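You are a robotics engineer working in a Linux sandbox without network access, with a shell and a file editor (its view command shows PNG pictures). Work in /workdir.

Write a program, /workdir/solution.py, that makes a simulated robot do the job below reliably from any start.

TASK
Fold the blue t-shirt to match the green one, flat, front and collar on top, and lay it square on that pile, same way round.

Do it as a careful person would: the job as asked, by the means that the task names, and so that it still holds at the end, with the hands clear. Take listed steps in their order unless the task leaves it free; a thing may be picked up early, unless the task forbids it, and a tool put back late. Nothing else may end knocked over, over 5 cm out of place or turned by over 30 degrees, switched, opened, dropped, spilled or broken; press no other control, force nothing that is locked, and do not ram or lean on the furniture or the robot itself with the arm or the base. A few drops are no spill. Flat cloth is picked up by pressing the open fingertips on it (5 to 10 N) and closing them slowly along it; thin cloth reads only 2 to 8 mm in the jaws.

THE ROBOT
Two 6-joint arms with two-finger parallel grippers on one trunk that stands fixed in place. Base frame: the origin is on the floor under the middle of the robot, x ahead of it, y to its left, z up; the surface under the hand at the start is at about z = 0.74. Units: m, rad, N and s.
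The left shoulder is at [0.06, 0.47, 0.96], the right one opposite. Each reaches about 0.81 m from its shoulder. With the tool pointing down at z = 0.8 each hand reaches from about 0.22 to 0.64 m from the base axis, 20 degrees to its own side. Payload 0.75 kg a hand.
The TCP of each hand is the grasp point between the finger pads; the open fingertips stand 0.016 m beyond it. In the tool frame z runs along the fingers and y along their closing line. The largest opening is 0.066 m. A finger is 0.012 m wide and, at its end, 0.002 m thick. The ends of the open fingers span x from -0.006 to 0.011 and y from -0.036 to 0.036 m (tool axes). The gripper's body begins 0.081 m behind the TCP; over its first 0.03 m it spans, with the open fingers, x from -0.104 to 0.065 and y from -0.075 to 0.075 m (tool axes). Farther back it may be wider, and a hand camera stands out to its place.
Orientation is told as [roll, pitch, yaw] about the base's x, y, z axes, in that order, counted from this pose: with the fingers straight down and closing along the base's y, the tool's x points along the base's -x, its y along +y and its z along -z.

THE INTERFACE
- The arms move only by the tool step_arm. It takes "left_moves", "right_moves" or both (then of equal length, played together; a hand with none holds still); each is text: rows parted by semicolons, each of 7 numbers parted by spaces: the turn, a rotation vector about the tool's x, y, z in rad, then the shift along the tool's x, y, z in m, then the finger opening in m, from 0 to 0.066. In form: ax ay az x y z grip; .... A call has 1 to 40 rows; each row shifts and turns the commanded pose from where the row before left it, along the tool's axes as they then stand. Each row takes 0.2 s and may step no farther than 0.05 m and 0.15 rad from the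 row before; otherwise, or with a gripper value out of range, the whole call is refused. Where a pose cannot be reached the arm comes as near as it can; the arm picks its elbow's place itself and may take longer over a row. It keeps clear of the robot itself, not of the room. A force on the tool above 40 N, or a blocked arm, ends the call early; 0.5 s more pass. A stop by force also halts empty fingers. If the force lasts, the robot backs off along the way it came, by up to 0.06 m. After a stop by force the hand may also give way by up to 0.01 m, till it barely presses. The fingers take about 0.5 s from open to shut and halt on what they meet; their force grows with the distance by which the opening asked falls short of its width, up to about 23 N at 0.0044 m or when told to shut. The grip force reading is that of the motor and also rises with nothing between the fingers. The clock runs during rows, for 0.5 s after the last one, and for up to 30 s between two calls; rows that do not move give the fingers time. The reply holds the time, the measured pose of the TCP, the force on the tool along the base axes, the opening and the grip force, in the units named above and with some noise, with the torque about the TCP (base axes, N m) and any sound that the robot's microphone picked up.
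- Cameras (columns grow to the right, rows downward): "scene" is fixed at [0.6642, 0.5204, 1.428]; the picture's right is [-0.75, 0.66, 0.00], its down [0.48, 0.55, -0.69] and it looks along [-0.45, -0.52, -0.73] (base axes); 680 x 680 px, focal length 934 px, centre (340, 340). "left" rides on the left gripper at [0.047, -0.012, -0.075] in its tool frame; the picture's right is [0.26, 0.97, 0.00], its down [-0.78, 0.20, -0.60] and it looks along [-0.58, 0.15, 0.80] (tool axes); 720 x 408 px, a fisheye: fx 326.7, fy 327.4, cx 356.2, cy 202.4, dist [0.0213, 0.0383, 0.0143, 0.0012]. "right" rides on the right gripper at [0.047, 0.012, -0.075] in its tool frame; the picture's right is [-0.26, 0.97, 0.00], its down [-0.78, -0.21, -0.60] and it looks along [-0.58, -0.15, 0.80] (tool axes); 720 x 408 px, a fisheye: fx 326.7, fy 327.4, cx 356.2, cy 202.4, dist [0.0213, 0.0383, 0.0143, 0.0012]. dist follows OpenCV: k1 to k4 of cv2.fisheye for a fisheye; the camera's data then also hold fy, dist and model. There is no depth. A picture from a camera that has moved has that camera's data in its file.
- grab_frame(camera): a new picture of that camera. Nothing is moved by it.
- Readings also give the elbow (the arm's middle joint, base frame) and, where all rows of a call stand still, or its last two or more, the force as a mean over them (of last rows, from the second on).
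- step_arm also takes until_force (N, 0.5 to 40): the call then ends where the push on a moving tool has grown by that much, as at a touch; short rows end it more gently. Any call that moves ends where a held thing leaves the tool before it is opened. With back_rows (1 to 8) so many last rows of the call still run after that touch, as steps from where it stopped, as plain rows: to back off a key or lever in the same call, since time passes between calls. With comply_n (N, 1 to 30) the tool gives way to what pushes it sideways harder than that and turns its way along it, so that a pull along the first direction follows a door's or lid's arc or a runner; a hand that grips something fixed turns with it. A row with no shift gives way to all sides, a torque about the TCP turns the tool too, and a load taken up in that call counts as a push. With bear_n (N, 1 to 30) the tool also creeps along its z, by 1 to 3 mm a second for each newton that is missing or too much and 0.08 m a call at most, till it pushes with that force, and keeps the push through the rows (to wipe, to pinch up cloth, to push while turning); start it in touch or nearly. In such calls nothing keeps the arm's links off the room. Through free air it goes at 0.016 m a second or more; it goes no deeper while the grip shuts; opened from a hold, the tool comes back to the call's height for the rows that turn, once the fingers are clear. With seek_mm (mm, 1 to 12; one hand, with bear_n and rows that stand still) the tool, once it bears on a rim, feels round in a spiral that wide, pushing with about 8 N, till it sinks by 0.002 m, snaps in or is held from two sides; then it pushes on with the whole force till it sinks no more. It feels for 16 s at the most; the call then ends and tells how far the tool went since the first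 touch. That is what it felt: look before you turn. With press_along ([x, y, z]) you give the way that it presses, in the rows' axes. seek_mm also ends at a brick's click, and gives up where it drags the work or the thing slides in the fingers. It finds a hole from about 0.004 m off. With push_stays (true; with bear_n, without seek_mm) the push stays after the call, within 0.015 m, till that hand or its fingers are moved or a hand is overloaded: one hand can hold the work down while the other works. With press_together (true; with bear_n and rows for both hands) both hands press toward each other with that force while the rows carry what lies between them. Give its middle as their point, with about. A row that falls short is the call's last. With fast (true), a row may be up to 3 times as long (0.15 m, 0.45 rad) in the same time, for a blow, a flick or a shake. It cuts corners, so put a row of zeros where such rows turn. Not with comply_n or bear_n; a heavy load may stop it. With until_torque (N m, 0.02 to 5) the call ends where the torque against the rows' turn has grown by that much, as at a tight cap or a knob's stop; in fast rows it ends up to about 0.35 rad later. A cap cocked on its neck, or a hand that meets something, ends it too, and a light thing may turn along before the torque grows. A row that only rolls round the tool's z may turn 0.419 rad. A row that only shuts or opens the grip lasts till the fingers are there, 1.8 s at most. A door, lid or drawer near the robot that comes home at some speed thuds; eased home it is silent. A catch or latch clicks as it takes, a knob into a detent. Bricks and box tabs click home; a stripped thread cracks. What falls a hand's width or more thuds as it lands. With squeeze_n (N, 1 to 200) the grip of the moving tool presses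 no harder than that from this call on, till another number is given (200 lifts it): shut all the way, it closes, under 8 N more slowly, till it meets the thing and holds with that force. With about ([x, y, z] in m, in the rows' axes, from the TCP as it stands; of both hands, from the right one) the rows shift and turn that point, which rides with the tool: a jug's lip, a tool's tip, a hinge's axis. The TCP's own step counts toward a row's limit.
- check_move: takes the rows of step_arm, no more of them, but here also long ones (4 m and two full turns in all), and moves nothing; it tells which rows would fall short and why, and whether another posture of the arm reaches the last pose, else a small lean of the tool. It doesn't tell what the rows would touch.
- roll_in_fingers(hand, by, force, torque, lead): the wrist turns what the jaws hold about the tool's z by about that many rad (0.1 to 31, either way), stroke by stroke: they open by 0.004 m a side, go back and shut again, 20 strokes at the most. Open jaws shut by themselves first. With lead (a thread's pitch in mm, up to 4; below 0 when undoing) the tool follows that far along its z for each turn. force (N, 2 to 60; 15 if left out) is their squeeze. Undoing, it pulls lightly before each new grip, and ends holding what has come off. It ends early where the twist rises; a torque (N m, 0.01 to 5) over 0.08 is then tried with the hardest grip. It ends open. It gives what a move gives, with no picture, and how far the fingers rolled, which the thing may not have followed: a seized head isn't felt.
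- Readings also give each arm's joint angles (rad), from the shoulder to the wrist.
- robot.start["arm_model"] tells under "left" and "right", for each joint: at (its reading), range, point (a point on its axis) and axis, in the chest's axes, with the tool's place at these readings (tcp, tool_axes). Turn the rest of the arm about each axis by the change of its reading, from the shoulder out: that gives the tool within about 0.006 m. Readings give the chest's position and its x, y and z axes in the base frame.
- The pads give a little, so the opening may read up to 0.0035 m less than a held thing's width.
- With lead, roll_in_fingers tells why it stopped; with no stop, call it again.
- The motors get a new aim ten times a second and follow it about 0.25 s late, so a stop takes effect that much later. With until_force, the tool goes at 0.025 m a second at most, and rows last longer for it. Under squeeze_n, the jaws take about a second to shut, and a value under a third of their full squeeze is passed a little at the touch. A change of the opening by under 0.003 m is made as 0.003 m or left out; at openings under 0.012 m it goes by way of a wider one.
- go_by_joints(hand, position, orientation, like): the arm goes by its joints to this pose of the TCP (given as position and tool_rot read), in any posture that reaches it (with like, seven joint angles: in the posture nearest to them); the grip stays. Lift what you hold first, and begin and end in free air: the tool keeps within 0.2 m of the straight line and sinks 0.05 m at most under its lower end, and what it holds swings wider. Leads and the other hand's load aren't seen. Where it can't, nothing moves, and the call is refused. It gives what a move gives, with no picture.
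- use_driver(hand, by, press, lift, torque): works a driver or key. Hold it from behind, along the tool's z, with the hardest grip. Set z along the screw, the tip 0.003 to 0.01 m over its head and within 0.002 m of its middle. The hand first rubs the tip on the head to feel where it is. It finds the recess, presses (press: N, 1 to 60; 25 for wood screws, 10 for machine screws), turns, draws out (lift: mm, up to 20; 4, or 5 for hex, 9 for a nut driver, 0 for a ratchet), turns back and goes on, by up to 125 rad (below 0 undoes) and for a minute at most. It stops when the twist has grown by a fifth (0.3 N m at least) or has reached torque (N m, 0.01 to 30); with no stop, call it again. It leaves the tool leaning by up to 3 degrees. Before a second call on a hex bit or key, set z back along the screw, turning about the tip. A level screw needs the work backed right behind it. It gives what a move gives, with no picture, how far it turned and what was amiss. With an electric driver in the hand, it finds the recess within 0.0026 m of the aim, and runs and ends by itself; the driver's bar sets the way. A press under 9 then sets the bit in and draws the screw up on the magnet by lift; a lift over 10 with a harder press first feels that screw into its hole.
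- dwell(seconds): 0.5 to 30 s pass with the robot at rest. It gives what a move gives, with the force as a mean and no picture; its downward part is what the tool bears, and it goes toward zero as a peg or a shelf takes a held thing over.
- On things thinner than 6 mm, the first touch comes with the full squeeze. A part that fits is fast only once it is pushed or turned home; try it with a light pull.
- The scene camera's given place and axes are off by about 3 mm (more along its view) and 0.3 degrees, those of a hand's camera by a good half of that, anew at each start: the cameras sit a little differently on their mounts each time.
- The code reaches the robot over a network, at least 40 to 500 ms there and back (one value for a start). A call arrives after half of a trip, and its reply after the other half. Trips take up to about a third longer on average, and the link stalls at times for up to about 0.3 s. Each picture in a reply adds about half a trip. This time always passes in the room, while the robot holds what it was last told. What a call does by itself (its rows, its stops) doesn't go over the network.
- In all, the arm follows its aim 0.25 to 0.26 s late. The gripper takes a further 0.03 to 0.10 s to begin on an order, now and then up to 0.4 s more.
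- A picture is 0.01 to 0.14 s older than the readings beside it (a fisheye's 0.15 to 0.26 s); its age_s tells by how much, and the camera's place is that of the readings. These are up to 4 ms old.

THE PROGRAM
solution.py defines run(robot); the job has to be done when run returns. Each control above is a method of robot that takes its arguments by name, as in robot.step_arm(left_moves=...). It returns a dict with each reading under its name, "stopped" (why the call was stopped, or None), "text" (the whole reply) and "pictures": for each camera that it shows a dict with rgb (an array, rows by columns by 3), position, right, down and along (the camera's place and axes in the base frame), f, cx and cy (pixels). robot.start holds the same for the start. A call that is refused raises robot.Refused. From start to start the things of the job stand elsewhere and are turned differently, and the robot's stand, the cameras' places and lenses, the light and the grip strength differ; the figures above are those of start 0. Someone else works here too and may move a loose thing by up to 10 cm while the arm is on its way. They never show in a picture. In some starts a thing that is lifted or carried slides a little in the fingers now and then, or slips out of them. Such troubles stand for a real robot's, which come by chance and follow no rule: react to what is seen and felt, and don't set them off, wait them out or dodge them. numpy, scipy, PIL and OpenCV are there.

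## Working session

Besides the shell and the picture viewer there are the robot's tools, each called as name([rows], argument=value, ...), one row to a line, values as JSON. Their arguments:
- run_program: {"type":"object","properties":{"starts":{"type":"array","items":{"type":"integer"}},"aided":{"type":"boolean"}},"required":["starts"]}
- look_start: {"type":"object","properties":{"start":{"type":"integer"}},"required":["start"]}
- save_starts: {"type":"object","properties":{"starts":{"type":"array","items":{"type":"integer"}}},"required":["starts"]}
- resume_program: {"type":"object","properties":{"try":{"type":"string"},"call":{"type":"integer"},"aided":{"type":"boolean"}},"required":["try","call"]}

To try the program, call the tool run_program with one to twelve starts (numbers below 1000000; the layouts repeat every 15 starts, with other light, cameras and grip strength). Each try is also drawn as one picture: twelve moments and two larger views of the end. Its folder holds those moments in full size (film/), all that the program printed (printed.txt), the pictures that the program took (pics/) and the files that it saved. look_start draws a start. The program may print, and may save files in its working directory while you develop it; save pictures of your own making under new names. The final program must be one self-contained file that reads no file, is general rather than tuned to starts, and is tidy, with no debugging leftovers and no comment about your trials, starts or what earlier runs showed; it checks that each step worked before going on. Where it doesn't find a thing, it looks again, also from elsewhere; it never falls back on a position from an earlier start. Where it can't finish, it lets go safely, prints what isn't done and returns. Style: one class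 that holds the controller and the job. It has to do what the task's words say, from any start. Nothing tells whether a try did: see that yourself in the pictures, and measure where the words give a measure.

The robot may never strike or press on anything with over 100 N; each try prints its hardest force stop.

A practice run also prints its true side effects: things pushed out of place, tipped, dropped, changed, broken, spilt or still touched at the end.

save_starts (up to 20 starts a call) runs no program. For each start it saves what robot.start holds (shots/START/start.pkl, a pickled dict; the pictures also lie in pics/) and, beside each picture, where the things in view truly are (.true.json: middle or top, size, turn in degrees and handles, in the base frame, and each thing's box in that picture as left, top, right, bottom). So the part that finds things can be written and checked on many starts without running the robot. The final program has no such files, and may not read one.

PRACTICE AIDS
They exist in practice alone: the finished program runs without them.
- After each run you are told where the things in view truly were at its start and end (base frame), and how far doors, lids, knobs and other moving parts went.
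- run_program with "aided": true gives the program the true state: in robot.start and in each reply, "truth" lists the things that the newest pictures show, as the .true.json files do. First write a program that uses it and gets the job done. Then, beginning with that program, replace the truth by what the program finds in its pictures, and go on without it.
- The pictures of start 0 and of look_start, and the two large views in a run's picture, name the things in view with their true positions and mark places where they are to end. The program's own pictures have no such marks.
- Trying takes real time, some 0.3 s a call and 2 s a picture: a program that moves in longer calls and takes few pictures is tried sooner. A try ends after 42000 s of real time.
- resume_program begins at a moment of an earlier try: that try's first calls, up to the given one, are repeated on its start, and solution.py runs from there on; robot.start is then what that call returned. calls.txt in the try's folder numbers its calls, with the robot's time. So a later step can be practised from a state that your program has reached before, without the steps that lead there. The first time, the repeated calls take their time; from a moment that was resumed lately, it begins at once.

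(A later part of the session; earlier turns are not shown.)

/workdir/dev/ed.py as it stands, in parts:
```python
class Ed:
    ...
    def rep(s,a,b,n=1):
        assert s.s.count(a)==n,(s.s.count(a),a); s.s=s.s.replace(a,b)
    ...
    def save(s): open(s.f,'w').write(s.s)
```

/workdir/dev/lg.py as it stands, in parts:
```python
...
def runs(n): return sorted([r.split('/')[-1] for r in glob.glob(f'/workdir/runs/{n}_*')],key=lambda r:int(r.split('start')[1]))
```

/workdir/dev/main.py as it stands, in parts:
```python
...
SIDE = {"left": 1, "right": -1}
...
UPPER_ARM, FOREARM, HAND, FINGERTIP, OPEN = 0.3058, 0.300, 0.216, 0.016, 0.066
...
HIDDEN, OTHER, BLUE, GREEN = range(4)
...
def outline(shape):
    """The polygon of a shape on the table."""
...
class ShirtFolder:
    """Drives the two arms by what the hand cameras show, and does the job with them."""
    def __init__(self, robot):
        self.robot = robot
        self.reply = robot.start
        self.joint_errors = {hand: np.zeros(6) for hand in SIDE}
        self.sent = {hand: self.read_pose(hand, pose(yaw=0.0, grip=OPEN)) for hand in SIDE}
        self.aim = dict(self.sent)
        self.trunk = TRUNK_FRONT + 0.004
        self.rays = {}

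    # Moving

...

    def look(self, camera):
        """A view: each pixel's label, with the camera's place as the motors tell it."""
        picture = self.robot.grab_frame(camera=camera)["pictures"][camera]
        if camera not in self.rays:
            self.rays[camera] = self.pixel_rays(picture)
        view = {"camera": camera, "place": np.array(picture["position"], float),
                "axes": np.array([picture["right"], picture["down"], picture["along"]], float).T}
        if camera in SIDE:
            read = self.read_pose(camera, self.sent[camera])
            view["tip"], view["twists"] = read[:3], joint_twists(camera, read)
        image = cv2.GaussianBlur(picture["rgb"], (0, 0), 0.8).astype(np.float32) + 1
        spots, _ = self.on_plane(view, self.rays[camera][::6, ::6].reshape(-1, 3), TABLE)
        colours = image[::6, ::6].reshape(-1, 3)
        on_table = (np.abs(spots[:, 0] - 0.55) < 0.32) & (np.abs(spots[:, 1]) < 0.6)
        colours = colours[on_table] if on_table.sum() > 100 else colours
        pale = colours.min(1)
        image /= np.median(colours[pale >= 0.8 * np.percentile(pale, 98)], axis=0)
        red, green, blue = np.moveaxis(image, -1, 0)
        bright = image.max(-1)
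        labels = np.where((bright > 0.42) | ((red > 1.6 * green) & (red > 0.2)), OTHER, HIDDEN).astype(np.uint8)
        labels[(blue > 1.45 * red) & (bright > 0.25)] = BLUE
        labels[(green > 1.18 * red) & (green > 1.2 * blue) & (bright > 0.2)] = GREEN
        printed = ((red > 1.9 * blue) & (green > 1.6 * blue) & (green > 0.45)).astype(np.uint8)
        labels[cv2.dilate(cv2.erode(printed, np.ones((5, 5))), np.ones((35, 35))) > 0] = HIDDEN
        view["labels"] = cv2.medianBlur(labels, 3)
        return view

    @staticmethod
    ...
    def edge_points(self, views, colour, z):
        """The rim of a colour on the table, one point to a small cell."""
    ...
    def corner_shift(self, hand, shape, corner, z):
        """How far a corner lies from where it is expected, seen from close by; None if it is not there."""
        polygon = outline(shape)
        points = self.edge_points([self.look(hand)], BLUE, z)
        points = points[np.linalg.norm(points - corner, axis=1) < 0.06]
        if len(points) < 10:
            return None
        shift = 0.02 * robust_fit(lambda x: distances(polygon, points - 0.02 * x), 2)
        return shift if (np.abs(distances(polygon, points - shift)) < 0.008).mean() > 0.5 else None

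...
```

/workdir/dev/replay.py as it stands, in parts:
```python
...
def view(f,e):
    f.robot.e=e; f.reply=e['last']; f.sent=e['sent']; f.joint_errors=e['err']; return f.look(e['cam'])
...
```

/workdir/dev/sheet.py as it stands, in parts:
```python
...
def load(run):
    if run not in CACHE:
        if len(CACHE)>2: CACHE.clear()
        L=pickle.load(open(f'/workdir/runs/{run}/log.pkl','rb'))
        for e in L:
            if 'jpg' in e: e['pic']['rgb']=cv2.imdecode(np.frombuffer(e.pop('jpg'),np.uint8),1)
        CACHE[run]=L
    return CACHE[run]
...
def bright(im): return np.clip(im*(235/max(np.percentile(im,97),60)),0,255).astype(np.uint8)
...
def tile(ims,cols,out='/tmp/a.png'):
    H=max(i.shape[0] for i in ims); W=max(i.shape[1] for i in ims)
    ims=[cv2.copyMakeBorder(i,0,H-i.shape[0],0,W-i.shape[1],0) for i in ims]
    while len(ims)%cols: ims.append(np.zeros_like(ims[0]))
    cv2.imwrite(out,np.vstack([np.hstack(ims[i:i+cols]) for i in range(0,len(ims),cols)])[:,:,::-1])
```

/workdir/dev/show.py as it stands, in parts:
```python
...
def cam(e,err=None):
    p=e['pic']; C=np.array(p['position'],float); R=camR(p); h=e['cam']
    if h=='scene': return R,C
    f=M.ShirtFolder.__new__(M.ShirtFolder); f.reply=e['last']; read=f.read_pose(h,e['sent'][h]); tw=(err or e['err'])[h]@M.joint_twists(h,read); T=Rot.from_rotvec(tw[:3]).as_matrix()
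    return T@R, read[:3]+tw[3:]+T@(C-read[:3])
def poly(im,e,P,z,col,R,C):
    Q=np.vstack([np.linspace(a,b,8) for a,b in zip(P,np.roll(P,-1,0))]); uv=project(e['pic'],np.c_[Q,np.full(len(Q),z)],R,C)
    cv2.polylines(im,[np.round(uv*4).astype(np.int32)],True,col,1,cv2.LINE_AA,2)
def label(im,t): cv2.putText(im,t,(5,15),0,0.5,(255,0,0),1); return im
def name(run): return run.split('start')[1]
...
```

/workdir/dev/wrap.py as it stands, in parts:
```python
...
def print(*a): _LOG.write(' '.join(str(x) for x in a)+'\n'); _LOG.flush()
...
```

```bash
cd /workdir/dev; sed -n 760,900p main.py; echo -----; cat wrap.py; cat mk.sh; cat ed.py; cat score.py
```

```text
        for at, gap in ((frames, 0.04), (self.pushed(frames, pushes), 0.0)):
            poses = [self.pusher(at, size, pushes, gap, tilt) for tilt in (0, 35)]
            cramped = 0.275 + 0.06 * np.maximum(np.cos(poses[0][..., 3]), 0) - poses[0][..., 0]
            cost = cost + 3 * np.maximum(np.maximum(np.minimum(*(strain("right", p) for p in poses)), cramped), 0)
        return cost

    def plan_push(self, frame, size, cost):
        """The first of the one or two pushes that leave the pile where it costs least, and that frame."""
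        face, length, bend, slant = qmc.Halton(4, scramble=False).random(12000).T[[2, 0, 1, 3]]
        face, length = np.floor(3 * face - 1) * np.pi / 2, 0.015 + 0.3 * length
        turn = (2 * bend - 1) * np.minimum(length * np.where(face == 0, 4.0, 6.5), 0.9)
        pushes = np.stack([face, length, turn, rad(13 * slant - 5)], -1)
        ends, efforts, few = self.pushed(frame, pushes), self.effort(frame, size, pushes), pushes[:400]
        later = self.pushed(ends[:400, None], few)
        costs = np.r_[efforts + cost(ends),
                      (efforts[:400, None] + self.effort(ends[:400, None], size, few) + cost(later)).ravel()]
        best = costs.argmin()
        return np.vstack([pushes, few.repeat(400, 0)])[best], np.vstack([ends, *later])[best]

    def plan_fetch(self, frame, size, limit):
        """The push toward where both hands reach the pile, short of a limit in y, and its left edge there."""
        def edge(frames):
            return np.maximum(*(place(frames, size / 2 * [u, 1])[..., 1] for u in (-1, 1)))

        def cost(ends):
            return (5 * np.maximum(self.overreach(ends, size) + 0.011, 0) + 5 * np.maximum(edge(ends) - limit, 0)
                    + 0.5 * np.maximum(ends[..., 0] - 0.44, 0) + 0.3 * edge(ends) + 0.15 * (ends[..., 2] - rad(9)) ** 2)

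        push, end = self.plan_push(frame, size, cost)
        return push, edge(end)

    def push_pile(self, frame, size, push):
        """Push the pile with the right hand's open fingers. Gives the frame to expect."""
        def key(part, gap, rise, step):
            tilts = np.arange(-4, 41, 2)
            options = np.array([self.pusher(self.pushed(frame, push, part), size, push, gap, tilt) for tilt in tilts])
            options[:, 2] += rise
            costs = np.maximum(strain("right", options), 0) + 0.0005 * np.abs(tilts - (20 if push[0] else 0))
            return {"right": options[costs.argmin()]}, step

        if self.move(self.lifted(0.92), ({"left": self.parked("left")}, FREE),
                     key(0, 0.04, 0.15, FREE), key(0, 0.04, 0.04, 0.04), key(0, 0.04, -0.003, 0.02)):
            self.move(*[key(part, 0.005, 0.0, 0.02) for part in np.linspace(0, 1, int(push[1] / 0.018) + 2)])
        self.move(key(1, 0.03, 0.004, 0.02), key(1, 0.04, 0.15, 0.04))
        return self.pushed(frame, push)

    def fetch_pile(self, pile, limit):
        """Push the pile until both hands reach it. Gives its shape."""
        for _ in range(4):
            frame, size = box(pile)
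            if self.overreach(frame, size) < 0:
                break
            pile = self.find_pile(carried(pile, frame, self.push_pile(frame, size, self.plan_fetch(frame, size, limit)[0])))
        return pile

    def return_pile(self, pile, home, top, colour):
        """Push the pile back to where it lay, following it by the shirt on top."""
        def distance(ends):
            return np.linalg.norm((ends - home) * [1, 1, 0.07], axis=-1)

        frame, size = box(pile)
        for _ in range(4):
            if distance(frame) < 0.028:
                break
            before, expected = box(top)[0], self.push_pile(frame, size, self.plan_push(frame, size, distance)[0])
            top = self.find_pile(carried(top, frame, expected), colour, give=0.0)
            frame = carried(frame, before, box(top)[0])
        if distance(frame) > 0.042:
            raise RuntimeError("the pile is not back in its place")

    # Laying the packet on the pile

    def lay_on_pile(self, packet, pile):
        """Lift the packet by its fold, let it hang and lay it down from the pile's far edge.

        While it hangs, the hands tilt further toward each other, which keeps its sides from flaring.
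        """
        packet, held = self.pinch_end(packet, V["bite"], V["inset"], 33, 0, TABLE + 0.011, 0.14)
        (start, (length, _)), (frame, size) = box(packet), box(pile)
        middle, gap = sum(held.values()) / 2, np.linalg.norm((self.aim["left"] - self.aim["right"])[:2])
        across = (gap / 2 + V["wide"]) * unit(held["left"] - held["right"])
        hang = length - 0.012
        top = PILE_TOP + hang + 0.03

        def key(at, u, z, pitch, swing=0.0, wider=0.0):
            return {hand: facing(hand, place(at, (u, s * wider) + (middle + s * across) * [1, -1]), z, wrap(at[2]),
                                 33 + swing * V["swing"], pitch, swing * V["curl"]) for hand, s in SIDE.items()}

        over = np.r_[(self.aim["left"] + self.aim["right"])[:2] / 2 + turned(middle, start[2]), start[2] + np.pi]
        far, near = size[0] / 2 + length / 2 + V["u0"] - 0.005, V["end"]
        keys = [(key(over, u, z, V["p0"] * part, swing), 0.03)
                for u, z, part, swing in ((0, 0.79, 0.2, 0), (-0.01, 0.87, 0.5, 0.3), (-0.027, 0.94, 0.8, 0.7), (-0.04, top, 1, 1))]
        lower = []
        for part, swing in ((0.04, 1), (0.2, 1), (0.4, 0.9), (0.6, 0.65), (0.78, 0.35), (0.92, 0.1), (1.0, 0)):
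            height = (1 - part) * (1 - V["taut"]) + V["taut"] * np.sqrt(1 - part ** 2) * (1 - 0.3 * part ** 2)
            z = PILE_TOP + V["zend"] + hang * height - 0.035 * (1 - part)
            lower.append((key(frame, far + (near - far) * part, z, V["p0"] + (V["pe"] - V["p0"]) * part, swing), 0.022))
        if not (self.move(*keys) and self.move((key(frame, far, top, V["p0"], 1), 0.025), rest=2)
                and self.move(*lower[:3]) and self.move(*lower[3:])):
            self.move(({hand: pose(z=PILE_TOP + 0.06) for hand in SIDE}, 0.03))
            self.let_go()
            raise RuntimeError("the folded shirt slipped out of the fingers")
        self.set_grip(SIDE, V["op"])
        self.move((key(frame, near - V["cm"], PILE_TOP + 0.05, V["pe"], wider=0.012), 0.015),
                  (key(frame, near - V["cm"], 0.92, 0, wider=0.04), 0.04))
        return self.find_pile(carried(packet, start, frame), BLUE)

    # The job

    def do_job(self):
        shirt = self.calibrate()
        pile = self.find_pile(np.r_[0.12, -0.33, 0.0, FOLDED, FOLDED])
        frame, size = box(pile)
        packet = self.fold_hem(self.fold_sides(self.find_blue(TABLE + 0.003, shirt), size[1]))
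        beside = max(0.09, self.plan_fetch(frame, size, 0.02)[1] + 0.14)
        packet = self.turn_packet(packet, np.array([0.375, beside, np.pi]))
        pile = self.find_pile(pile)
        home = box(pile)[0]
        pile = top = self.fetch_pile(pile, outline(packet)[:, 1].min() - 0.025)
        colour = GREEN
        try:
            if self.overreach(*box(pile)) > 0.01:
                raise RuntimeError("the pile could not be pushed within reach of both hands")
            top, colour = self.lay_on_pile(packet, pile), BLUE
        finally:
            self.return_pile(pile, home, top, colour)

    def run(self):
        try:
            self.do_job()
        except (RuntimeError, self.robot.Refused) as trouble:
            print("Not done:", trouble)
            self.let_go()
        self.move(self.lifted(0.95), ({hand: self.parked(hand) for hand in SIDE}, FREE))


def run(robot):
    ShirtFolder(robot).run()
-----


# ---- development wrapper ----
import pickle as _pk, time as _tm, traceback as _tb
_LOG=open('log.txt','w'); _PICS=[]; _TAG=['start']; _T={}; _t0=_tm.time(); _F=[None]
np.set_printoptions(suppress=True,precision=3,linewidth=250)
def print(*a): _LOG.write(' '.join(str(x) for x in a)+'\n'); _LOG.flush()
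def _deg(a): return np.round(np.degrees(a),1)
def _save():
    if _F[0] is not None and not _FAKE: _pk.dump(_PICS,open('log.pkl','wb'))
class _Spy:
    def __init__(s,r): s.r=r; s.start=r.start; s.Refused=r.Refused; s.n=0; s.last=r.start; s.note(r.start)
    def note(s,r):
        for o in r.get('truth') or []: _T[o['name'].split()[-2]]=o
    def step_arm(s,**k):
        s.n+=1; s.last=r=s.r.step_arm(**k)
        extra=[x for x in r['text'].split('\n') if 'stopped' in x or 'out of reach' in x]
        if extra: print('SHORT',_TAG[0],s.n,extra)
        return r
    def grab_frame(s,camera,debug=''):
        s.n+=1; r=s.r.grab_frame(camera=camera); s.note(r); p=r['pictures'][camera]; f=_F[0]
        if not _FAKE:
            _PICS.append(dict(tag=_TAG[0]+debug,cam=camera,n=s.n,pic={k:v for k,v in p.items() if k!='rgb'},read={'truth':r.get('truth')},last={k:v for k,v in s.last.items() if k not in('pictures','arm_model','truth')},
                sent=dict(f.sent),err=dict(f.joint_errors),jpg=cv2.imencode('.jpg',p['rgb'],[cv2.IMWRITE_JPEG_QUALITY,85 if debug else 95,cv2.IMWRITE_JPEG_SAMPLING_FACTOR,cv2.IMWRITE_JPEG_SAMPLING_FACTOR_444])[1].tobytes()))
        return r
def _state(f,tag,hands=SIDE):
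    for h in hands:
        p=f.true_pose(h); print(f"  {tag:10s} c={f.robot.n} t={f.reply['time_s']} w={_tm.time()-_t0:.0f} {h[0]} tip={p[:3].round(3).tolist()} rot={_deg(p[3:6]).round().astype(int).tolist()} err={np.round((p-f.aim[h])[:3]*1000).astype(int).tolist()} F={f.reply[h+'_ft_force']} o={f.reply[h+'_opening']}")
def _truth():
    b=_T.get('blue')
    if b: print('  truth',_TAG[0],b['own_corners'],'neck',b['neck'],'top',b['top_z'],'c',b['corners'])
def _shape(s):
    o=f'fr={s[:2].round(3).tolist()} {_deg(s[2])} cuts={np.round(s[3:]*1000).tolist()}'
    if not np.isnan(s).any(): fr,sz=box(s); o+=f' box={fr[:2].round(3).tolist()} {_deg(wrap(fr[2]))} {sz.round(3).tolist()}'
    return o
class _Dev(ShirtFolder):
    def tag(s,t): _TAG[0]=t
    def calibrate(s):
        s.tag('cal'); r=super().calibrate(); print('CAL',{h:_deg(e).tolist() for h,e in s.joint_errors.items()},_shape(r),'t',s.reply['time_s']); _truth(); return r
    def measure(s,views,colour,z,guess,sweep,*a):
        r,share=super().measure(views,colour,z,guess,sweep,*a)
        if _PICS and _PICS[-1].get('fit',{}).get('share',-1)>=share: print('  other',round(share,2)); return r,share
        if _FAKE and share<0.6: return r,share
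        if _PICS: _PICS[-1]['fit']=dict(n=len(views),colour=colour,z=z,guess=guess,sweep=sweep,shape=r,share=share)
        print('FIT',_TAG[0],'blue' if colour==BLUE else 'green',len(views),round(share,2),_shape(r),f't={s.reply["time_s"]} w={_tm.time()-_t0:.0f} c={s.robot.n}')
        if colour==BLUE: _truth()
        if z>0.76: print('  pile',{k:(_T[k]['centre'][:2],_T[k]['yaw']+90) for k in('green','red') if k in _T})
        _save(); return r,share
    def corner_shift(s,hand,shape,corner,z):
        r=super().corner_shift(hand,shape,corner,z); print('  shift',_TAG[0],hand,None if r is None else np.round(r*1000))
        if _PICS: _PICS[-1]['corner']=dict(shape=shape,corner=corner,z=z,shift=r)
        return r
    def snap(s,t,cams=('scene','left','right')):
        for c in (cams if not V.get('stop') else cams[:1] if t in('held','down') else ()): s.robot.grab_frame(c,t)
        _truth()
    def set_grip(s,hands,opening):
        _state(s,_TAG[0]+('press' if opening==0 else 'down'),hands); s.snap('press' if opening==0 else 'down',tuple(hands) if opening==0 else ('scene','left','right')); super().set_grip(hands,opening)
        if opening==0: _state(s,_TAG[0]+'shut',hands); s.snap('shut',tuple(hands))
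    def move(s,*k,**kw):
        r=super().move(*k,**kw)
        if all(s.aim[h][6]==0 and s.holds(h) for h in SIDE) and not _FAKE: _state(s,_TAG[0]+'held'); s.snap('held')
        return r
    def side_grasps(s,side,*a):
        if _TAG[0]!='pre' or not s.bringing: s.tag('L' if side>0 else 'R')
        return super().side_grasps(side,*a)
    bringing=False
    def fold_side(s,side,*a): print('CREASE',side,np.round(a[3:],3)); print('GRASP',{h:(g[0][0][:2].round(3).tolist(),_deg(g[0][0][3:6]).tolist(),g[1].round(3).tolist()) for h,g in a[1].items()},'goal',a[2]); return super().fold_side(side,*a)
    def fold_sides(s,*a):
        if V.get('stop')=='look': raise RuntimeError('stop')
        return super().fold_sides(*a)
    def bring_in_reach(s,*a): s.tag('pre'); s.bringing=True; r=super().bring_in_reach(*a); s.bringing=False; print('BRING',(r-a[1])[:2]); return r
    def fold_hem(s,*a):
        s.tag('H')
        if V.get('stop')=='sides':
            s.corner_shift=lambda *b,f=s.corner_shift: f(*b) is None or (b[0]=='right' and s.halt()) or np.zeros(2)
        return super().fold_hem(*a)
    def halt(s): raise RuntimeError('stop')
    def turn_packet(s,*a): s.tag('W'); print('TURN goal',a[1]); return super().turn_packet(*a)
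    def push_pile(s,frame,size,push): s.tag('P'); r=super().push_pile(frame,size,push); print('PUSH',frame[:2],_deg(frame[2]),'goal',r[:2],_deg(r[2]),'expect',r[:2],_deg(r[2])); print('  push',_deg(push[0]),push[1].round(3),_deg(push[2:])); return r
    def lay_on_pile(s,*a): s.tag('T'); return super().lay_on_pile(*a)
_VARS=VARIANTS
def run(robot):
    global _FAKE; _FAKE=type(robot).__name__=='Fake2'
    V.update(_VARS.get('all',{})); V.update(_VARS.get(robot.start['left_position'][1],{})); V.update(_VARS.get(round(float(sum(robot.start['pictures']['scene']['position'])),3),{})); print(V)
    f=_F[0]=_Dev(_Spy(robot))
    if _FAKE: robot.attach(f)
    try: f.run(); f.tag('end'); f.snap('',('scene',)); print('END',f.reply['time_s'],_T)
    except Exception: print(_tb.format_exc())
    finally: _save()
#!/bin/bash
cd /workdir/dev; (cat main.py; echo; cat keys.py variants.py wrap.py) > ../solution.py
class Ed:
    def __init__(s,f): s.f=f; s.s=open(f).read()
    def rep(s,a,b,n=1):
        assert s.s.count(a)==n,(s.s.count(a),a); s.s=s.s.replace(a,b)
    def between(s,a,b,new):
        i=s.s.index(a); j=s.s.index(b,i); s.s=s.s[:i]+new+s.s[j:]
    def save(s): open(s.f,'w').write(s.s)
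import re,ast,sys,numpy as np
from lg import runs
import main as M
P=[(.499,-.256,7),(.572,-.359,-22),(.411,-.404,8),(.457,-.265,-22),(.378,-.325,-9),(.44,-.46,31),(.468,-.355,14),(.467,-.42,-12),(.40,-.335,2),(.441,-.314,3),(.421,-.257,1),(.454,-.301,-19),(.514,-.313,-2),(.394,-.259,6),(.456,-.423,-15)]
def end(r):
    t=open(f'/workdir/runs/{r}/log.txt').read(); m=re.search(r'^END (\S+) (.*)',t,re.M)
    return t,(ast.literal_eval(m[2]) if m else None),(m[1] if m else '')
def line(r):
    t,T,tm=end(r); k=int(r.split('start')[1]); notes=re.findall(r'^(Not done.*|Traceback|SHORT \S+)',t,re.M)
    if not T or 'blue' not in T or 'green' not in T: return f'{k:3d} '+str(notes)
    b,g=T['blue'],T['green']; fr=np.r_[g['centre'][:2],np.radians(g['yaw']+90)]; loc=lambda p:M.local(fr,np.array(p)[...,:2])*1000
    c=loc(b['corners']); far=c[np.argsort(c[:,0])[2:]]; near=c[np.argsort(c[:,0])[:2]]; far=far[np.argsort(-far[:,1])]; near=near[np.argsort(-near[:,1])]; n=loc(b['neck']); own=loc(b['own_corners'])
    L,R=max(far[0,1],near[0,1]),min(far[1,1],near[1,1]); un=near[:,0].min(); uf=max(n[0]+14,far[:,0].max(),own[:,0].max())
    ang=np.degrees(M.bearing(far.mean(0)-near.mean(0))); h=P[k%15]
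    return (f'{k:3d} len {uf-un:4.0f} wid sh {far[0,1]-far[1,1]:4.0f} fold {near[0,1]-near[1,1]:4.0f} | edges far {uf-114.5:+4.0f} near {-un-114.5:+4.0f} L {L-94.5:+4.0f} R {-R-94.5:+4.0f} | neck v {n[1]-(L+R)/2:+3.0f} ang {ang:+4.1f} skew {near[0,0]-near[1,0]:+3.0f} hem u {own[0,0]-n[0]:+4.0f} {own[1,0]-n[0]:+4.0f} v {own[0,1]:+4.0f} {own[1,1]:+4.0f} top {(b["top_z"]-.782)*1000:3.0f} open {b["lies_open"]}'
      f' | pile {np.hypot(fr[0]-h[0],fr[1]-h[1])*1000:3.0f} {np.degrees(fr[2])-h[2]:+3.0f} t={tm} {notes or ""}')
if __name__=='__main__':
    for n in sys.argv[1:]:
        for r in runs(n): print(line(r))
```

```bash
cd /workdir/dev; cat cv.py crease.py lg.py; ls /workdir/runs | sed 's/_start.*//' | uniq -c | tail -8; ls /workdir/runs/018_start0
```

```text
import sys
from show import *
from lg import runs
ims=[]
for r in runs(sys.argv[1]):
    seen=set()
    for e in load(r):
        if 'corner' in e and e['tag']==sys.argv[2] and e['cam'] not in seen:
            seen.add(e['cam']); k=e['corner']; im=bright(e['pic']['rgb']); R,C=cam(e); P=M.outline(k['shape']); poly(im,e,P,k['z'],(255,0,0),R,C)
            if k['shift'] is not None: poly(im,e,P+k['shift'],k['z'],(255,255,0),R,C)
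            ims.append(label(im[:270,160:560].copy(),f"{name(r)} {e['cam'][0]} {None if k['shift'] is None else np.round(k['shift']*1000)}"))
tile(ims,4)
import re,ast,sys,numpy as np
from lg import runs
import main as M
rows=[]
for n in sys.argv[1:]:
  for r in runs(n):
    L=open(f'/workdir/runs/{r}/log.txt').read().split('\n'); fr=None; ask=None; k=0; shift={}
    for i,l in enumerate(L):
        m=re.match(r'CREASE (\S+) \[(.*?)\]',l)
        if m: side=int(m[1]); ask=np.array(m[2].split(),float)*1000; k+=1; tips={}
        m=re.match(r'GRASP (.*) goal \[(.*?)\]',l)
        if m: goal=np.array(m[2].split(),float); g=ast.literal_eval(m[1])
        m=re.match(r'FIT (\S+) blue .*fr=(\[.*?\]) (\S+) cuts=(\[.*?\])',l)
        if m:
            new=np.r_[ast.literal_eval(m[2]),float(m[3])]; cuts=np.array(eval(m[4],{'nan':np.nan}))
            if ask is not None and m[1] in 'RL' and not np.isnan(cuts[:3] if side>0 else cuts[3:]).any():
                c=cuts[:3] if side>0 else cuts[3:]
                t=re.match(r'  truth \S+ (\[\[.*?\]\]) neck (\[.*?\]) top (\S+) c (.*)',L[i+1]); own,neck,cc=(np.array(ast.literal_eval(t[j])) for j in(1,2,4))
                ga=np.degrees(goal[2]); cuff='left' if side>0 else 'right'
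                rows.append([k,int(r.split('start')[1]),side,(goal[0]-fr[0])*1000,side*(goal[1]-fr[1])*1000,side*(ga-fr[2]),c[1]-ask[0],c[2]-ask[1],(new[0]-goal[0])*1000,side*(new[1]-goal[1])*1000,side*(new[2]-ga),side*(g[cuff][1][0]-fr[2]),np.hypot(*g[cuff][1][1:]),int(n)]); ask=None
            fr=new
R=np.array(rows); np.set_printoptions(suppress=True,linewidth=200,precision=1)
print('k start side dx dy turn | ehem esh | endx endy enda | cuffyaw tilt run')
for k in(1,2):
    A=R[R[:,0]==k]; A=A[np.argsort(A[:,5])]; print(A.round().astype(int))
    for j,nm in((6,'hem'),(7,'sh')):
        X=np.c_[np.ones(len(A)),A[:,3:6]]; b=np.linalg.lstsq(X,A[:,j],rcond=None)[0]; print(nm,'mean',A[:,j].mean().round(1),'sd',A[:,j].std().round(1),b.round(3).tolist(),'res',(A[:,j]-X@b).std().round(1))
import re,ast,numpy as np,glob
np.set_printoptions(suppress=True,precision=3,linewidth=200)
def truth(run):
    T={}
    for l in open(f'/workdir/runs/{run}/log.txt'):
        m=re.match(r'  truth (\S+) (\[\[.*?\]\]) neck (\[.*?\]) top (\S+) c (.*)',l)
        if m: T[m[1]]=dict(own=np.array(ast.literal_eval(m[2])),neck=np.array(ast.literal_eval(m[3])),top=float(m[4]),c=np.array(ast.literal_eval(m[5])))
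    return T
def hands(run):
    H={}
    for l in open(f'/workdir/runs/{run}/log.txt'):
        m=re.match(r'(\S+) +.*? ([lr]) tip=(\[.*?\]) .*err=(\[.*?\]) rerr.* o=(\S+)',l)
        if m: H[m[1],m[2]]=dict(tip=np.array(ast.literal_eval(m[3])),o=float(m[5]),line=l)
    return H
def dirs(a): return np.array([np.cos(a),np.sin(a)]),np.array([-np.sin(a),np.cos(a)])
def uv(fr,p): U,V=dirs(fr[1]); d=np.asarray(p)[...,:2]-fr[0]; return np.stack([d@U,d@V],-1)
def runs(n): return sorted([r.split('/')[-1] for r in glob.glob(f'/workdir/runs/{n}_*')],key=lambda r:int(r.split('start')[1]))
     12 012
      8 013
      6 014
     12 015
     12 016
     12 017
     12 018
     12 019
calls.txt
film
film.png
log.pkl
log.txt
pics
printed.txt
solution.py
```

```bash
cd /workdir/dev; export PYTHONPATH=.:$PYTHONPATH; python3 crease.py 016 017 018 019; cat show.py; python3 cv.py 018 T
```

```text
k start side dx dy turn | ehem esh | endx endy enda | cuffyaw tilt run
[[  1   2  -1 -28 160 -12   1  -9  -6  -7   1 -16   0  16]
 [  1   2  -1 -29 158 -12  -1 -10  -5  -8   1 -16   0  18]
 [  1   2  -1 -29 159 -12  -3  -8  -6  -6   1 -16   0  19]
 [  1   2  -1 -29 158 -12   0 -10  -5  -6   1 -16   0  17]
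 [  1  17  -1 -25 164 -12   2  -5  -9  -6   0 -16   0  19]
 [  1  25  -1  -8 243 -11   9  -5  -8  -9   0 -16  10  16]
 [  1  25  -1  -9 244 -11   7  -1  -8  -9   0 -16  10  17]
 [  1  10  -1 -13 242 -11   1  -1  -7 -11   0 -16  12  18]
 [  1  11  -1  17 156  -4  -4  -1 -15   3  -2 -16   4  17]
 [  1  11  -1  15 156  -4  -2  -3 -16   1  -2 -16   4  18]
 [  1   0  -1 -11 217  -3   8   5 -12 -18   1 -16  26  19]
 [  1   0  -1 -11 217  -3   5   2 -10 -29   3 -16  26  18]
 [  1   0  -1 -12 216  -3   7   1 -10 -23   2 -16  26  17]
 [  1   0  -1 -11 216  -3   3   6  -9 -23   2 -16  26  16]
 [  1  11  -1  11 131  -3 -11  -9 -10   8  -2 -16   4  16]
 [  1  15  -1 -11 217  -3   8  -3  -8 -13   1 -16  26  19]
 [  1  13  -1   4 245  -1  -2 -22  -4 -12   3 -26  30  18]
 [  1   3  -1  10 205   1   2  -3 -13 -12   1 -16  26  18]
 [  1   3  -1  31 202   1   1  -2 -17  -9  -1 -21  20  16]
 [  1  22  -1  16  84   2   1  -4 -16  -5  -1 -16   4  16]
 [  1   3  -1  41 206   2   2  -1 -16  -6  -1 -16  20  17]
 [  1   7  -1  15  82   2  -6 -17  -9  -9   1 -16   6  18]
 [  1   9  -1  -7 182   5  -4 -19  -9 -27   6 -26  34  18]
 [  1   9  -1  -7 182   6   0 -17  -6 -18   4 -21  36  19]
 [  1   9  -1  -8 181   6  -3 -22  -8 -14   4 -21  36  16]
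 [  1   9  -1  -8 182   6  -1 -17  -7 -13   3 -21  36  17]
 [  1  24  -1  -9 176   6   0  -3  -6 -21   2 -21  36  19]
 [  1  14  -1   5  55   8   1 -15 -11 -25   4 -16  16  18]
 [  1   5   1  37  65   8 -11  -9 -21 -13   1 -16  10  16]
 [  1  21  -1  37 120   9 -10  -5 -23   9  -3 -16  18  16]
 [  1   6  -1  34 126   9  -6 -11 -25  -5   0 -16  22  18]
 [  1  23  -1  37 183  11   0 -17 -11 -14   3 -26  34  19]
 [  1   8  -1  39 176  11   0 -14 -19  -1  -1 -26  32  16]
 [  1   5   1  49  89  11 -15   0 -27   0  -1 -16  16  18]
 [  1   8  -1  39 177  11   4  -9 -15  -5   0 -21  34  19]
 [  1   8  -1  38 178  11   3 -10 -18  -1  -1 -26  34  17]
 [  1   5   1  51  89  11 -15  -7 -25   0  -1 -16  16  17]
 [  1  12  -1   2  98  12  10 -22  -4 -18   4 -16  30  19]
 [  1  12  -1   2  98  12   7 -18  -7 -17   3 -16  30  17]
 [  1  27  -1   1 103  12  16 -18  -6 -24   4 -16  32  19]
 [  1   4  -1  25  92  18   1 -21 -10  -6   2 -16  36  17]
 [  1   1  -1   9  61  18   7 -16  -9 -20   3 -16  36  17]
 [  1  19  -1  29  97  19   4  -3 -13 -14   2 -16  38  16]
 [  1   1  -1   8  60  19   7  -9  -7 -19   3 -16  36  16]
 [  1   1  -1   8  58  19   9  -9  -8 -17   3 -16  36  18]
 [  1   1  -1   9  59  19  12 -11  -8 -19   3 -16  36  19]
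 [  1  16  -1  14  64  19   5 -17  -9 -21   4 -16  36  19]]
hem mean 1.0 sd 6.6 [-5.909, -0.226, 0.044, 0.56] res 5.0
sh mean -8.9 sd 7.5 [-10.177, 0.121, 0.013, -0.442] res 6.4
[[  2  21   1  23  39   4 -14   6 -28  -3  -1 -16  10  16]
 [  2  11   1  10  38   4   1 -10 -16 -27   5 -16  12  16]
 [  2   3   1  16  24   5 -19  -7 -31  -6   1 -16  12  17]
 [  2   5  -1  25  30   5  -2  13 -35 -14  -1 -16  10  17]
 [  2  22   1  16  25   5  -6  -2 -25 -14   1 -16  12  16]
 [  2   8   1  19  29   6 -14   4 -25   4  -2 -16  12  16]
 [  2   8   1  18  29   6 -12   4 -26   2  -2 -16  14  17]
 [  2   3   1  17  22   6 -27   2 -31  -8   1 -16  12  16]
 [  2  11   1  14  24   6  -1 -15 -18 -38   6 -16  14  17]
 [  2  10   1   7  22   6   0  -2 -16 -13   1 -16  14  18]
 [  2   6   1  25  25   6 -15   1 -21   9  -3 -16  12  18]
 [  2  11   1  11  22   6  -9  -5 -22 -38   6 -16  14  18]
 [  2   8   1  15  25   6  -7   8 -22 -13   0 -16  14  19]
 [  2  17   1   9  24   6  -3  -3 -25  -9   0 -16  16  19]
 [  2  25   1   8  22   6   1  -9 -21 -26   4 -16  16  17]
 [  2  25   1   8  22   6   5 -13 -21 -12   2 -16  16  16]
 [  2   2   1   6  24   7   7  -6 -19 -30   5 -16  18  19]
 [  2   2   1   6  23   7  -5   0 -20 -34   5 -16  18  16]
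 [  2   2   1   5  24   7  -6   4 -19 -36   5 -16  18  17]
 [  2   0   1  12  22   7  -5   9 -21  -6   0 -16  16  19]
 [  2   3   1  13  22   7   0   7 -18 -29   3 -16  16  18]
 [  2   5  -1  21  22   7   2  -6 -26  -3   0 -16  14  16]
 [  2   2   1   5  22   7  -7   2 -20 -42   6 -16  18  18]
 [  2   7   1   9  22   7  -6   1 -19 -30   4 -16  18  18]
 [  2  15   1   8  22   8  -5   4 -19  -4  -1 -16  18  19]
 [  2  24   1   6  22   8   1  -1 -13 -44   7 -16  18  19]
 [  2  19   1  13  22   8  -5   1 -23 -18   2 -16  16  16]
 [  2   4   1  10  24   8 -16   2 -20 -19   2 -16  18  17]
 [  2   0   1   9  22   8  -7  10 -20 -15   1 -16  16  16]
 [  2   0   1  10  22   8 -11  14 -20 -28   3 -16  18  17]
 [  2  23   1  11  22   9   1  10 -21  -7  -1 -16  18  19]
 [  2   9   1   7  22   9  -1   1 -18  -6   0 -16  20  17]
 [  2  13   1   4  22   9   4  -2 -15 -46   7 -16  22  18]
 [  2   1   1   8  22   9   1 -11 -20 -41   7 -16  20  18]
 [  2   0   1  10  22   9  -2   2 -15 -27   3 -16  18  18]
 [  2   1   1   7  22   9   5  -3 -17 -30   4 -16  20  16]
 [  2  12   1   7  22   9 -15  -5 -26   1  -1 -16  20  17]
 [  2   1   1   8  22   9   2 -14 -23 -26   4 -16  20  19]
 [  2   1   1   9  22   9  -4  21  -8 -16  -2 -16  20  17]
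 [  2   9   1   8  22  10  -7   7 -19  -4  -1 -16  22  16]
 [  2  27   1   6  22  10  -2  -1 -20  -4  -1 -16  20  19]
 [  2   9   1   6  22  10  -6  10 -20 -12   0 -16  22  19]
 [  2  16   1   9  22  10   5   4 -21  -9   0 -16  20  19]
 [  2  12   1   4  22  10  -7  -8 -20 -11   2 -16  22  19]
 [  2  14   1  11  22  10  -9   4 -23 -26   4 -16  20  18]
 [  2   5  -1   0  22  11  -9   4 -23 -29   4 -11  22  18]
 [  2   9   1   9  22  12 -15   9 -19  -4  -1 -11  22  18]]
hem mean -5.2 sd 7.0 [5.011, -0.55, -0.03, -0.493] res 6.5
sh mean 0.9 sd 7.6 [-29.362, 0.58, 0.303, 2.272] res 6.9
import sys,numpy as np,cv2
from sheet import *
import main as M
from scipy.spatial.transform import Rotation as Rot
def cam(e,err=None):
    p=e['pic']; C=np.array(p['position'],float); R=camR(p); h=e['cam']
    if h=='scene': return R,C
    f=M.ShirtFolder.__new__(M.ShirtFolder); f.reply=e['last']; read=f.read_pose(h,e['sent'][h]); tw=(err or e['err'])[h]@M.joint_twists(h,read); T=Rot.from_rotvec(tw[:3]).as_matrix()
    return T@R, read[:3]+tw[3:]+T@(C-read[:3])
def poly(im,e,P,z,col,R,C):
    Q=np.vstack([np.linspace(a,b,8) for a,b in zip(P,np.roll(P,-1,0))]); uv=project(e['pic'],np.c_[Q,np.full(len(Q),z)],R,C)
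    cv2.polylines(im,[np.round(uv*4).astype(np.int32)],True,col,1,cv2.LINE_AA,2)
def label(im,t): cv2.putText(im,t,(5,15),0,0.5,(255,0,0),1); return im
def name(run): return run.split('start')[1]
def fits(run,tags=None,scale=1,colour=None):
    L=load(run); out=[]
    for i,e in enumerate(L):
        if 'fit' in e and (not tags or e['tag'] in tags) and (colour is None or e['fit']['colour']==colour):
            f=e['fit']
            for v in L[i-min(f['n'],2)+1:i+1]:
                im=bright(v['pic']['rgb']); R,C=cam(v)
                if f['shape'] is not None: poly(im,v,M.outline(f['shape']),f['z'],(255,255,0),R,C)
                else: poly(im,v,M.outline(f['guess']),f['z'],(255,0,0),R,C)
                out.append(label(cv2.resize(im,None,fx=scale,fy=scale,interpolation=cv2.INTER_AREA),f"{name(run)} {v['tag']} {v['cam'][0]} {v['n']}"))
    return out
def top(e,c,z,half=0.17,res=0.001):
    R,C=cam(e); return bright(ortho(e['pic'],z,(c[0]-half,c[0]+half),(c[1]-half,c[1]+half),res,R,C))
def crop(e,c,z=0.78,half=110,scale=1.5):
    u,v=project(e['pic'],np.array([c[0],c[1],z])); im=cv2.copyMakeBorder(bright(e['pic']['rgb']),300,300,300,300,0); u=int(np.clip(u,-150,800))+300; v=int(np.clip(v,-150,800))+300
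    return cv2.resize(im[v-half:v+half,u-half:u+half],None,fx=scale,fy=scale,interpolation=cv2.INTER_CUBIC)
def merged(run,i,half=(0.27,0.27),res=0.0016,c=None,draw=True):
    L=load(run); e=L[i]; f=e['fit']; sh=f['shape'] if f['shape'] is not None else f['guess']; P=M.outline(sh); c=(P.min(0)+P.max(0))/2 if c is None else np.array(c)
    x=(c[0]-half[0],c[0]+half[0]); y=(c[1]-half[1],c[1]+half[1]); ims=[]
    for v in L[i-1:i+1]:
        R,C=cam(v); p=dict(v['pic']); p['rgb']=bright(p['rgb']); im=ortho(p,f['z'],x,y,res,R,C); ok=cv2.erode((im.max(-1)>95).astype(np.uint8),np.ones((5,5)))>0
        Y=np.arange(y[1],y[0],-res)[None,:]+0*ok; ims.append((im,ok*(1/(0.01+np.abs(Y-C[1])))))
    im=np.where((ims[0][1]>ims[1][1])[...,None],ims[0][0],ims[1][0]).copy()
    if draw:
        for q in P: cv2.circle(im,(int((y[1]-q[1])/res),int((x[1]-q[0])/res)),1,(255,255,0),-1)
    return label(im,f"{name(run)} {e['tag']} {e['n']}"+(' NONE' if f['shape'] is None else ''))
def fitidx(run,tags,colour=M.BLUE): return [i for i,e in enumerate(load(run)) if 'fit' in e and e['tag'] in tags and e['fit']['colour']==colour]
def single(run,i,k=0,half=(0.15,0.15),res=0.0011):
    L=load(run); e=L[i]; f=e['fit']; sh=f['shape'] if f['shape'] is not None else f['guess']; P=M.outline(sh); c=(P.min(0)+P.max(0))/2
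    x=(c[0]-half[0],c[0]+half[0]); y=(c[1]-half[1],c[1]+half[1]); v=L[i-k]; R,C=cam(v); p=dict(v['pic']); p['rgb']=bright(p['rgb']); im=ortho(p,f['z'],x,y,res,R,C)
    for q in P: cv2.circle(im,(int((y[1]-q[1])/res),int((x[1]-q[0])/res)),1,(255,255,0),-1)
    return label(im,f"{name(run)} {e['tag']} {v['cam'][0]} {e['n']}"+(' NONE' if f['shape'] is None else ''))
def corners(run,tags,scale=0.63,cams=('left','right')):
    out=[]
    for e in load(run):
        if 'corner' in e and e['tag'] in tags and e['cam'] in cams:
            k=e['corner']; im=bright(e['pic']['rgb']); R,C=cam(e); P=M.outline(k['shape']); poly(im,e,P,k['z'],(255,0,0),R,C)
            if k['shift'] is not None: poly(im,e,P+k['shift'],k['z'],(255,255,0),R,C)
            out.append(label(cv2.resize(im,None,fx=scale,fy=scale,interpolation=cv2.INTER_AREA),f"{name(run)} {e['tag']} {e['cam'][0]} {e['n']}"))
    return out
```

View /tmp/a.png

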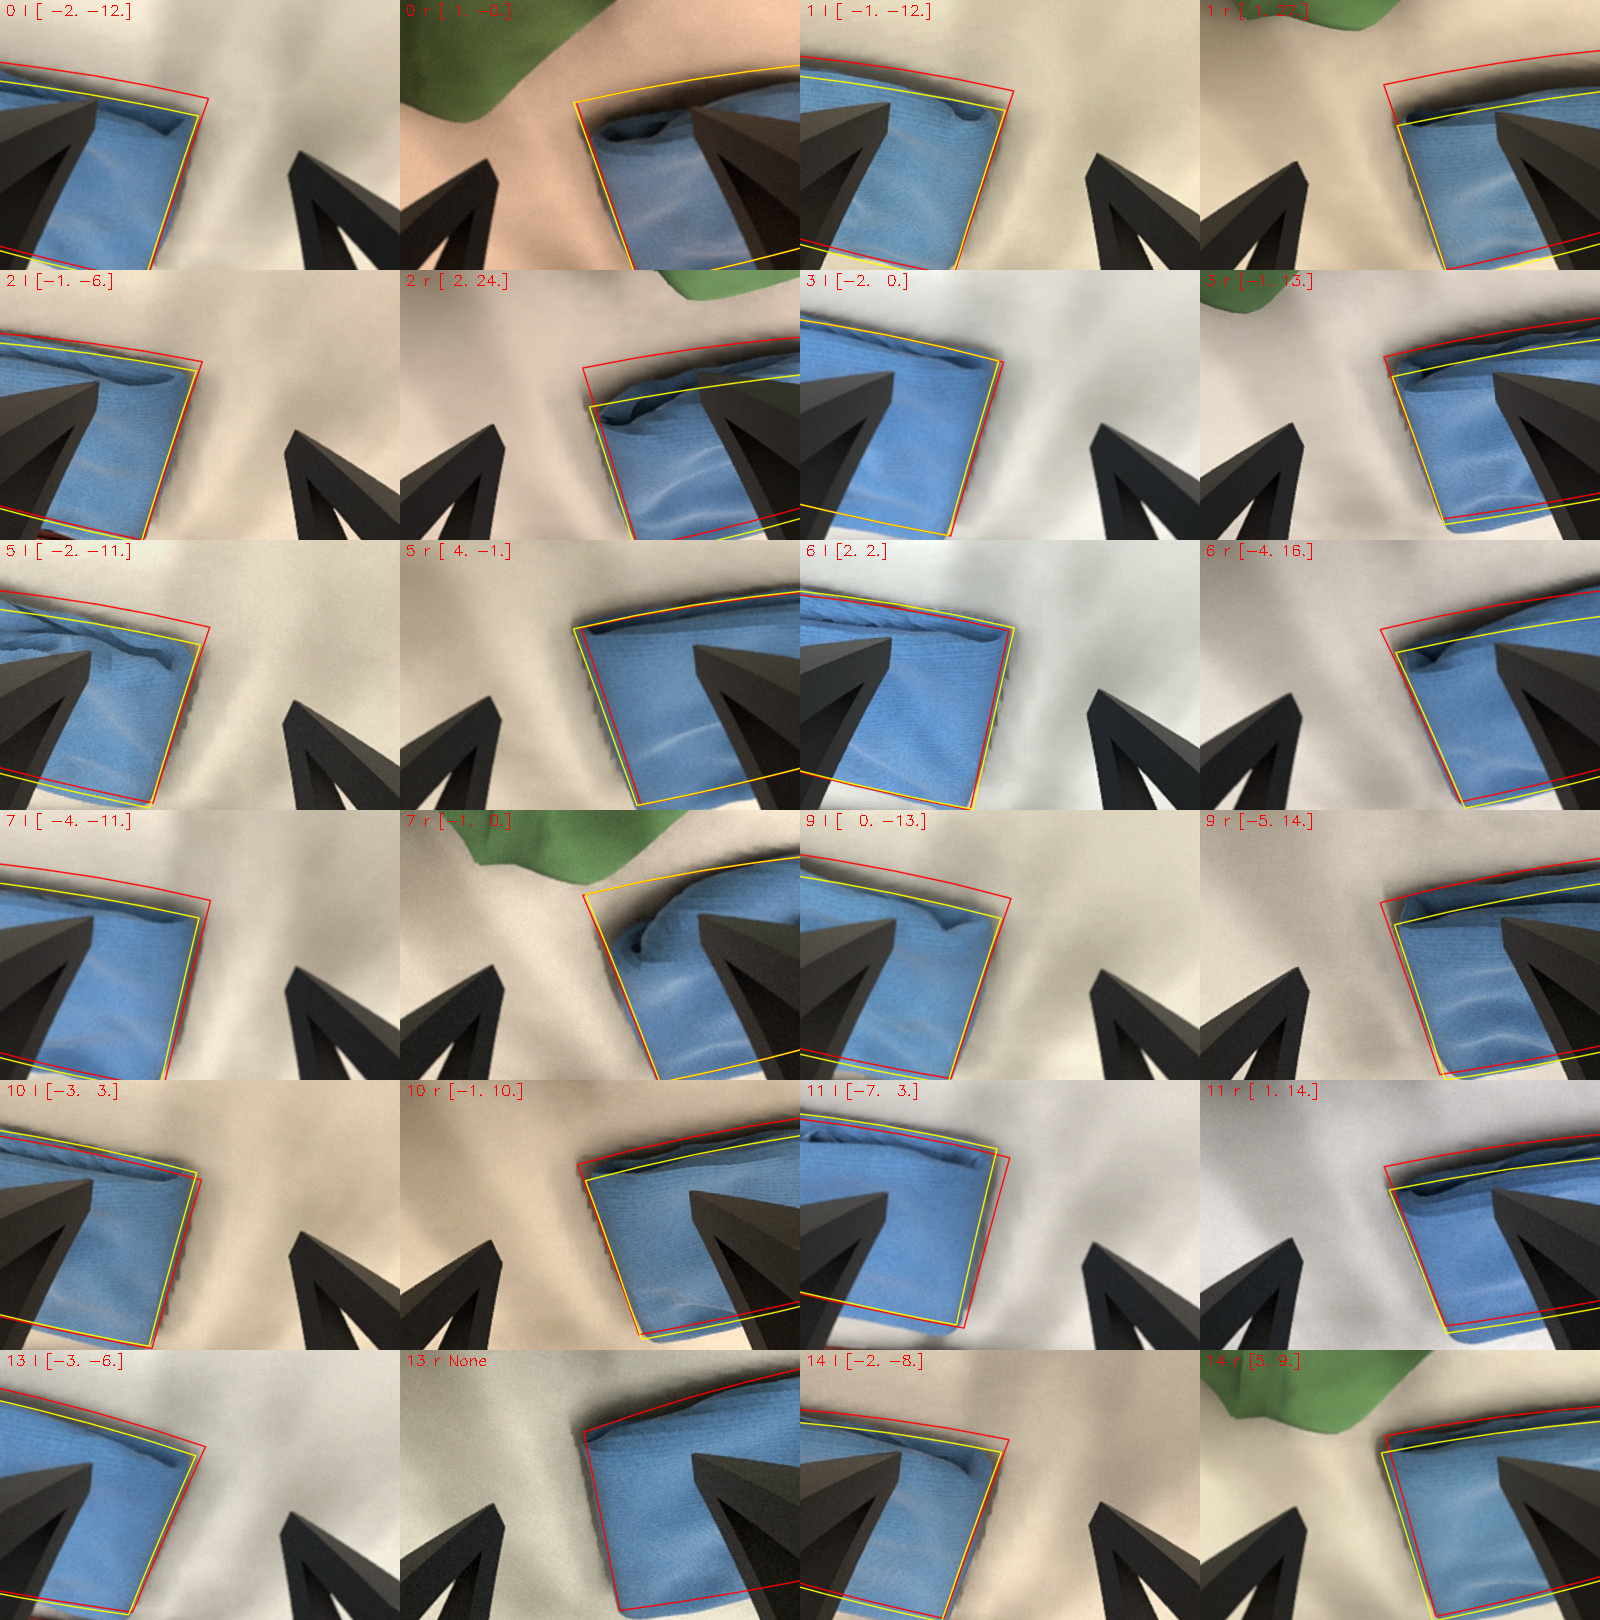

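```bash
cd /workdir/dev; export PYTHONPATH=.:$PYTHONPATH; cp main.py main19.py; cat > e1.py <<'EOF'
from ed import Ed
e=Ed('main.py')
e.rep('''        self.rays = {}
''','''        self.rays = {}
        self.fingers = {}
''')
e.rep('''        view["labels"] = cv2.medianBlur(labels, 3)
        return view
''','''        view["labels"] = labels = cv2.medianBlur(labels, 3)
        if camera in SIDE and self.reply[camera + "_opening"] > OPEN - 0.004:
            self.fingers[camera] = self.fingers.get(camera, 0) + np.where(labels == HIDDEN, 1, -1)
            if close:
                labels[labels == HIDDEN] = np.where((blue > 1.45 * red) & (bright > 0.12), BLUE, OTHER)[labels == HIDDEN]
                labels[cv2.dilate((self.fingers[camera] > 0).astype(np.uint8), np.ones((5, 5))) > 0] = HIDDEN
        return view
''')
e.rep('''    def look(self, camera):
        """A view: each pixel's label, with the camera's place as the motors tell it."""
''','''    def look(self, camera, close=False):
        """A view: each pixel's label, with the camera's place as the motors tell it.

        What is dark counts as hidden. In a close view that holds for the hand's own fingers only, not for shadows.
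        """
''')
e.rep("self.edge_points([self.look(hand)], BLUE, z)","self.edge_points([self.look(hand, close=True)], BLUE, z)")
e.save()
EOF
python3 e1.py; cat sheet.py | head -40
cat > recv.py <<'EOF'
import sys
from show import *
from lg import runs
class R:
    def grab_frame(s,camera): return {'pictures':{camera:s.e['pic']}}
def replay(r,tags):
    f=M.ShirtFolder.__new__(M.ShirtFolder); f.robot=R(); f.rays={}; f.fingers={}; out=[]
    for e in load(r):
        if e['cam']=='scene' or e['tag'].endswith(('held','down','press','shut')): continue
        f.robot.e=e; f.reply=e['last']; f.sent=e['sent']; f.joint_errors=e['err']
        if 'corner' in e and e['tag'] in tags:
            k=e['corner']; s=f.corner_shift(e['cam'],k['shape'],k['corner'],k['z']); f.fingers[e['cam']]=f.fingers[e['cam']]*1; v=f.look(e['cam'],True); out.append((e,s,v,f))
        else: f.look(e['cam'])
    return out
if __name__=='__main__':
    ims=[]
    for r in runs(sys.argv[1]):
        seen=set()
        for e,s,v,f in replay(r,sys.argv[2].split(',')):
            if (e['cam'],e['tag']) in seen: continue
            seen.add((e['cam'],e['tag'])); k=e['corner']; im=bright(e['pic']['rgb']); Rr,C=cam(e); P=M.outline(k['shape'])
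            print(name(r),e['tag'],e['cam'],None if k['shift'] is None else np.round(k['shift']*1000),None if s is None else np.round(s*1000))
            L=v['labels']; b=cv2.morphologyEx((L==M.BLUE).astype(np.uint8),cv2.MORPH_GRADIENT,np.ones((2,2)))>0; im[b]=(255,0,255); im[L==M.HIDDEN]//=2
            if k['shift'] is not None: poly(im,e,P+k['shift'],k['z'],(255,0,0),Rr,C)
            if s is not None: poly(im,e,P+s,k['z'],(255,255,0),Rr,C)
            ims.append(label(im[:270,160:560].copy(),f"{name(r)} {e['cam'][0]} {None if s is None else np.round(s*1000)}"))
    tile(ims[:24],4)
EOF
python3 recv.py 018 T
```

```text
import sys,pickle,numpy as np,cv2
from geo import *
CACHE={}
def load(run):
    if run not in CACHE:
        if len(CACHE)>2: CACHE.clear()
        L=pickle.load(open(f'/workdir/runs/{run}/log.pkl','rb'))
        for e in L:
            if 'jpg' in e: e['pic']['rgb']=cv2.imdecode(np.frombuffer(e.pop('jpg'),np.uint8),1)
        CACHE[run]=L
    return CACHE[run]
def things(e): return {o['name'].split()[-2]:o for o in e['read'].get('truth') or []}
def bright(im): return np.clip(im*(235/max(np.percentile(im,97),60)),0,255).astype(np.uint8)
def sheet(run,cam,tags=None,scale=1.0):
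    ims=[]
    for e in load(run):
        if e['cam'] in cam.split(',') and (not tags or e['tag'] in tags):
            im=cv2.resize(bright(e['pic']['rgb']),None,fx=scale,fy=scale,interpolation=cv2.INTER_AREA)
            cv2.putText(im,run.split('start')[1]+' '+e['tag']+' '+e['cam'][0],(5,15),0,0.5,(255,0,0),1); ims.append(im)
    return ims
def tile(ims,cols,out='/tmp/a.png'):
    H=max(i.shape[0] for i in ims); W=max(i.shape[1] for i in ims)
    ims=[cv2.copyMakeBorder(i,0,H-i.shape[0],0,W-i.shape[1],0) for i in ims]
    while len(ims)%cols: ims.append(np.zeros_like(ims[0]))
    cv2.imwrite(out,np.vstack([np.hstack(ims[i:i+cols]) for i in range(0,len(ims),cols)])[:,:,::-1])
0 T left [ -2. -12.] [ -2. -12.]
0 T right [ 1. -0.] [ 1. 17.]
1 T left [ -1. -12.] [ -1. -11.]
1 T right [ 1. 27.] [ 1. 22.]
2 T left [-1. -6.] [-1. -6.]
2 T right [ 2. 24.] [ 1. 15.]
3 T left [-2.  0.] [-2.  0.]
3 T right [-1. 13.] [-1.  4.]
5 T left [ -2. -11.] [ -2. -11.]
5 T right [ 4. -1.] [ 3. -3.]
6 T left [2. 2.] [2. 2.]
6 T right [-4. 16.] [-4. 11.]
7 T left [ -4. -11.] [ -4. -12.]
7 T right [-1.  0.] [-2. 16.]
9 T left [  0. -13.] [  0. -13.]
9 T right [-5. 14.] [-4.  1.]
10 T left [-3.  3.] [-3.  3.]
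10 T right [-1. 10.] [-1.  5.]
11 T left [-7.  3.] [-7.  3.]
11 T right [ 1. 14.] [1. 9.]
13 T left [-3. -6.] [-3. -7.]
13 T right None [2. 2.]
14 T left [-2. -8.] [-2. -8.]
14 T right [5. 9.] [4. 2.]
```

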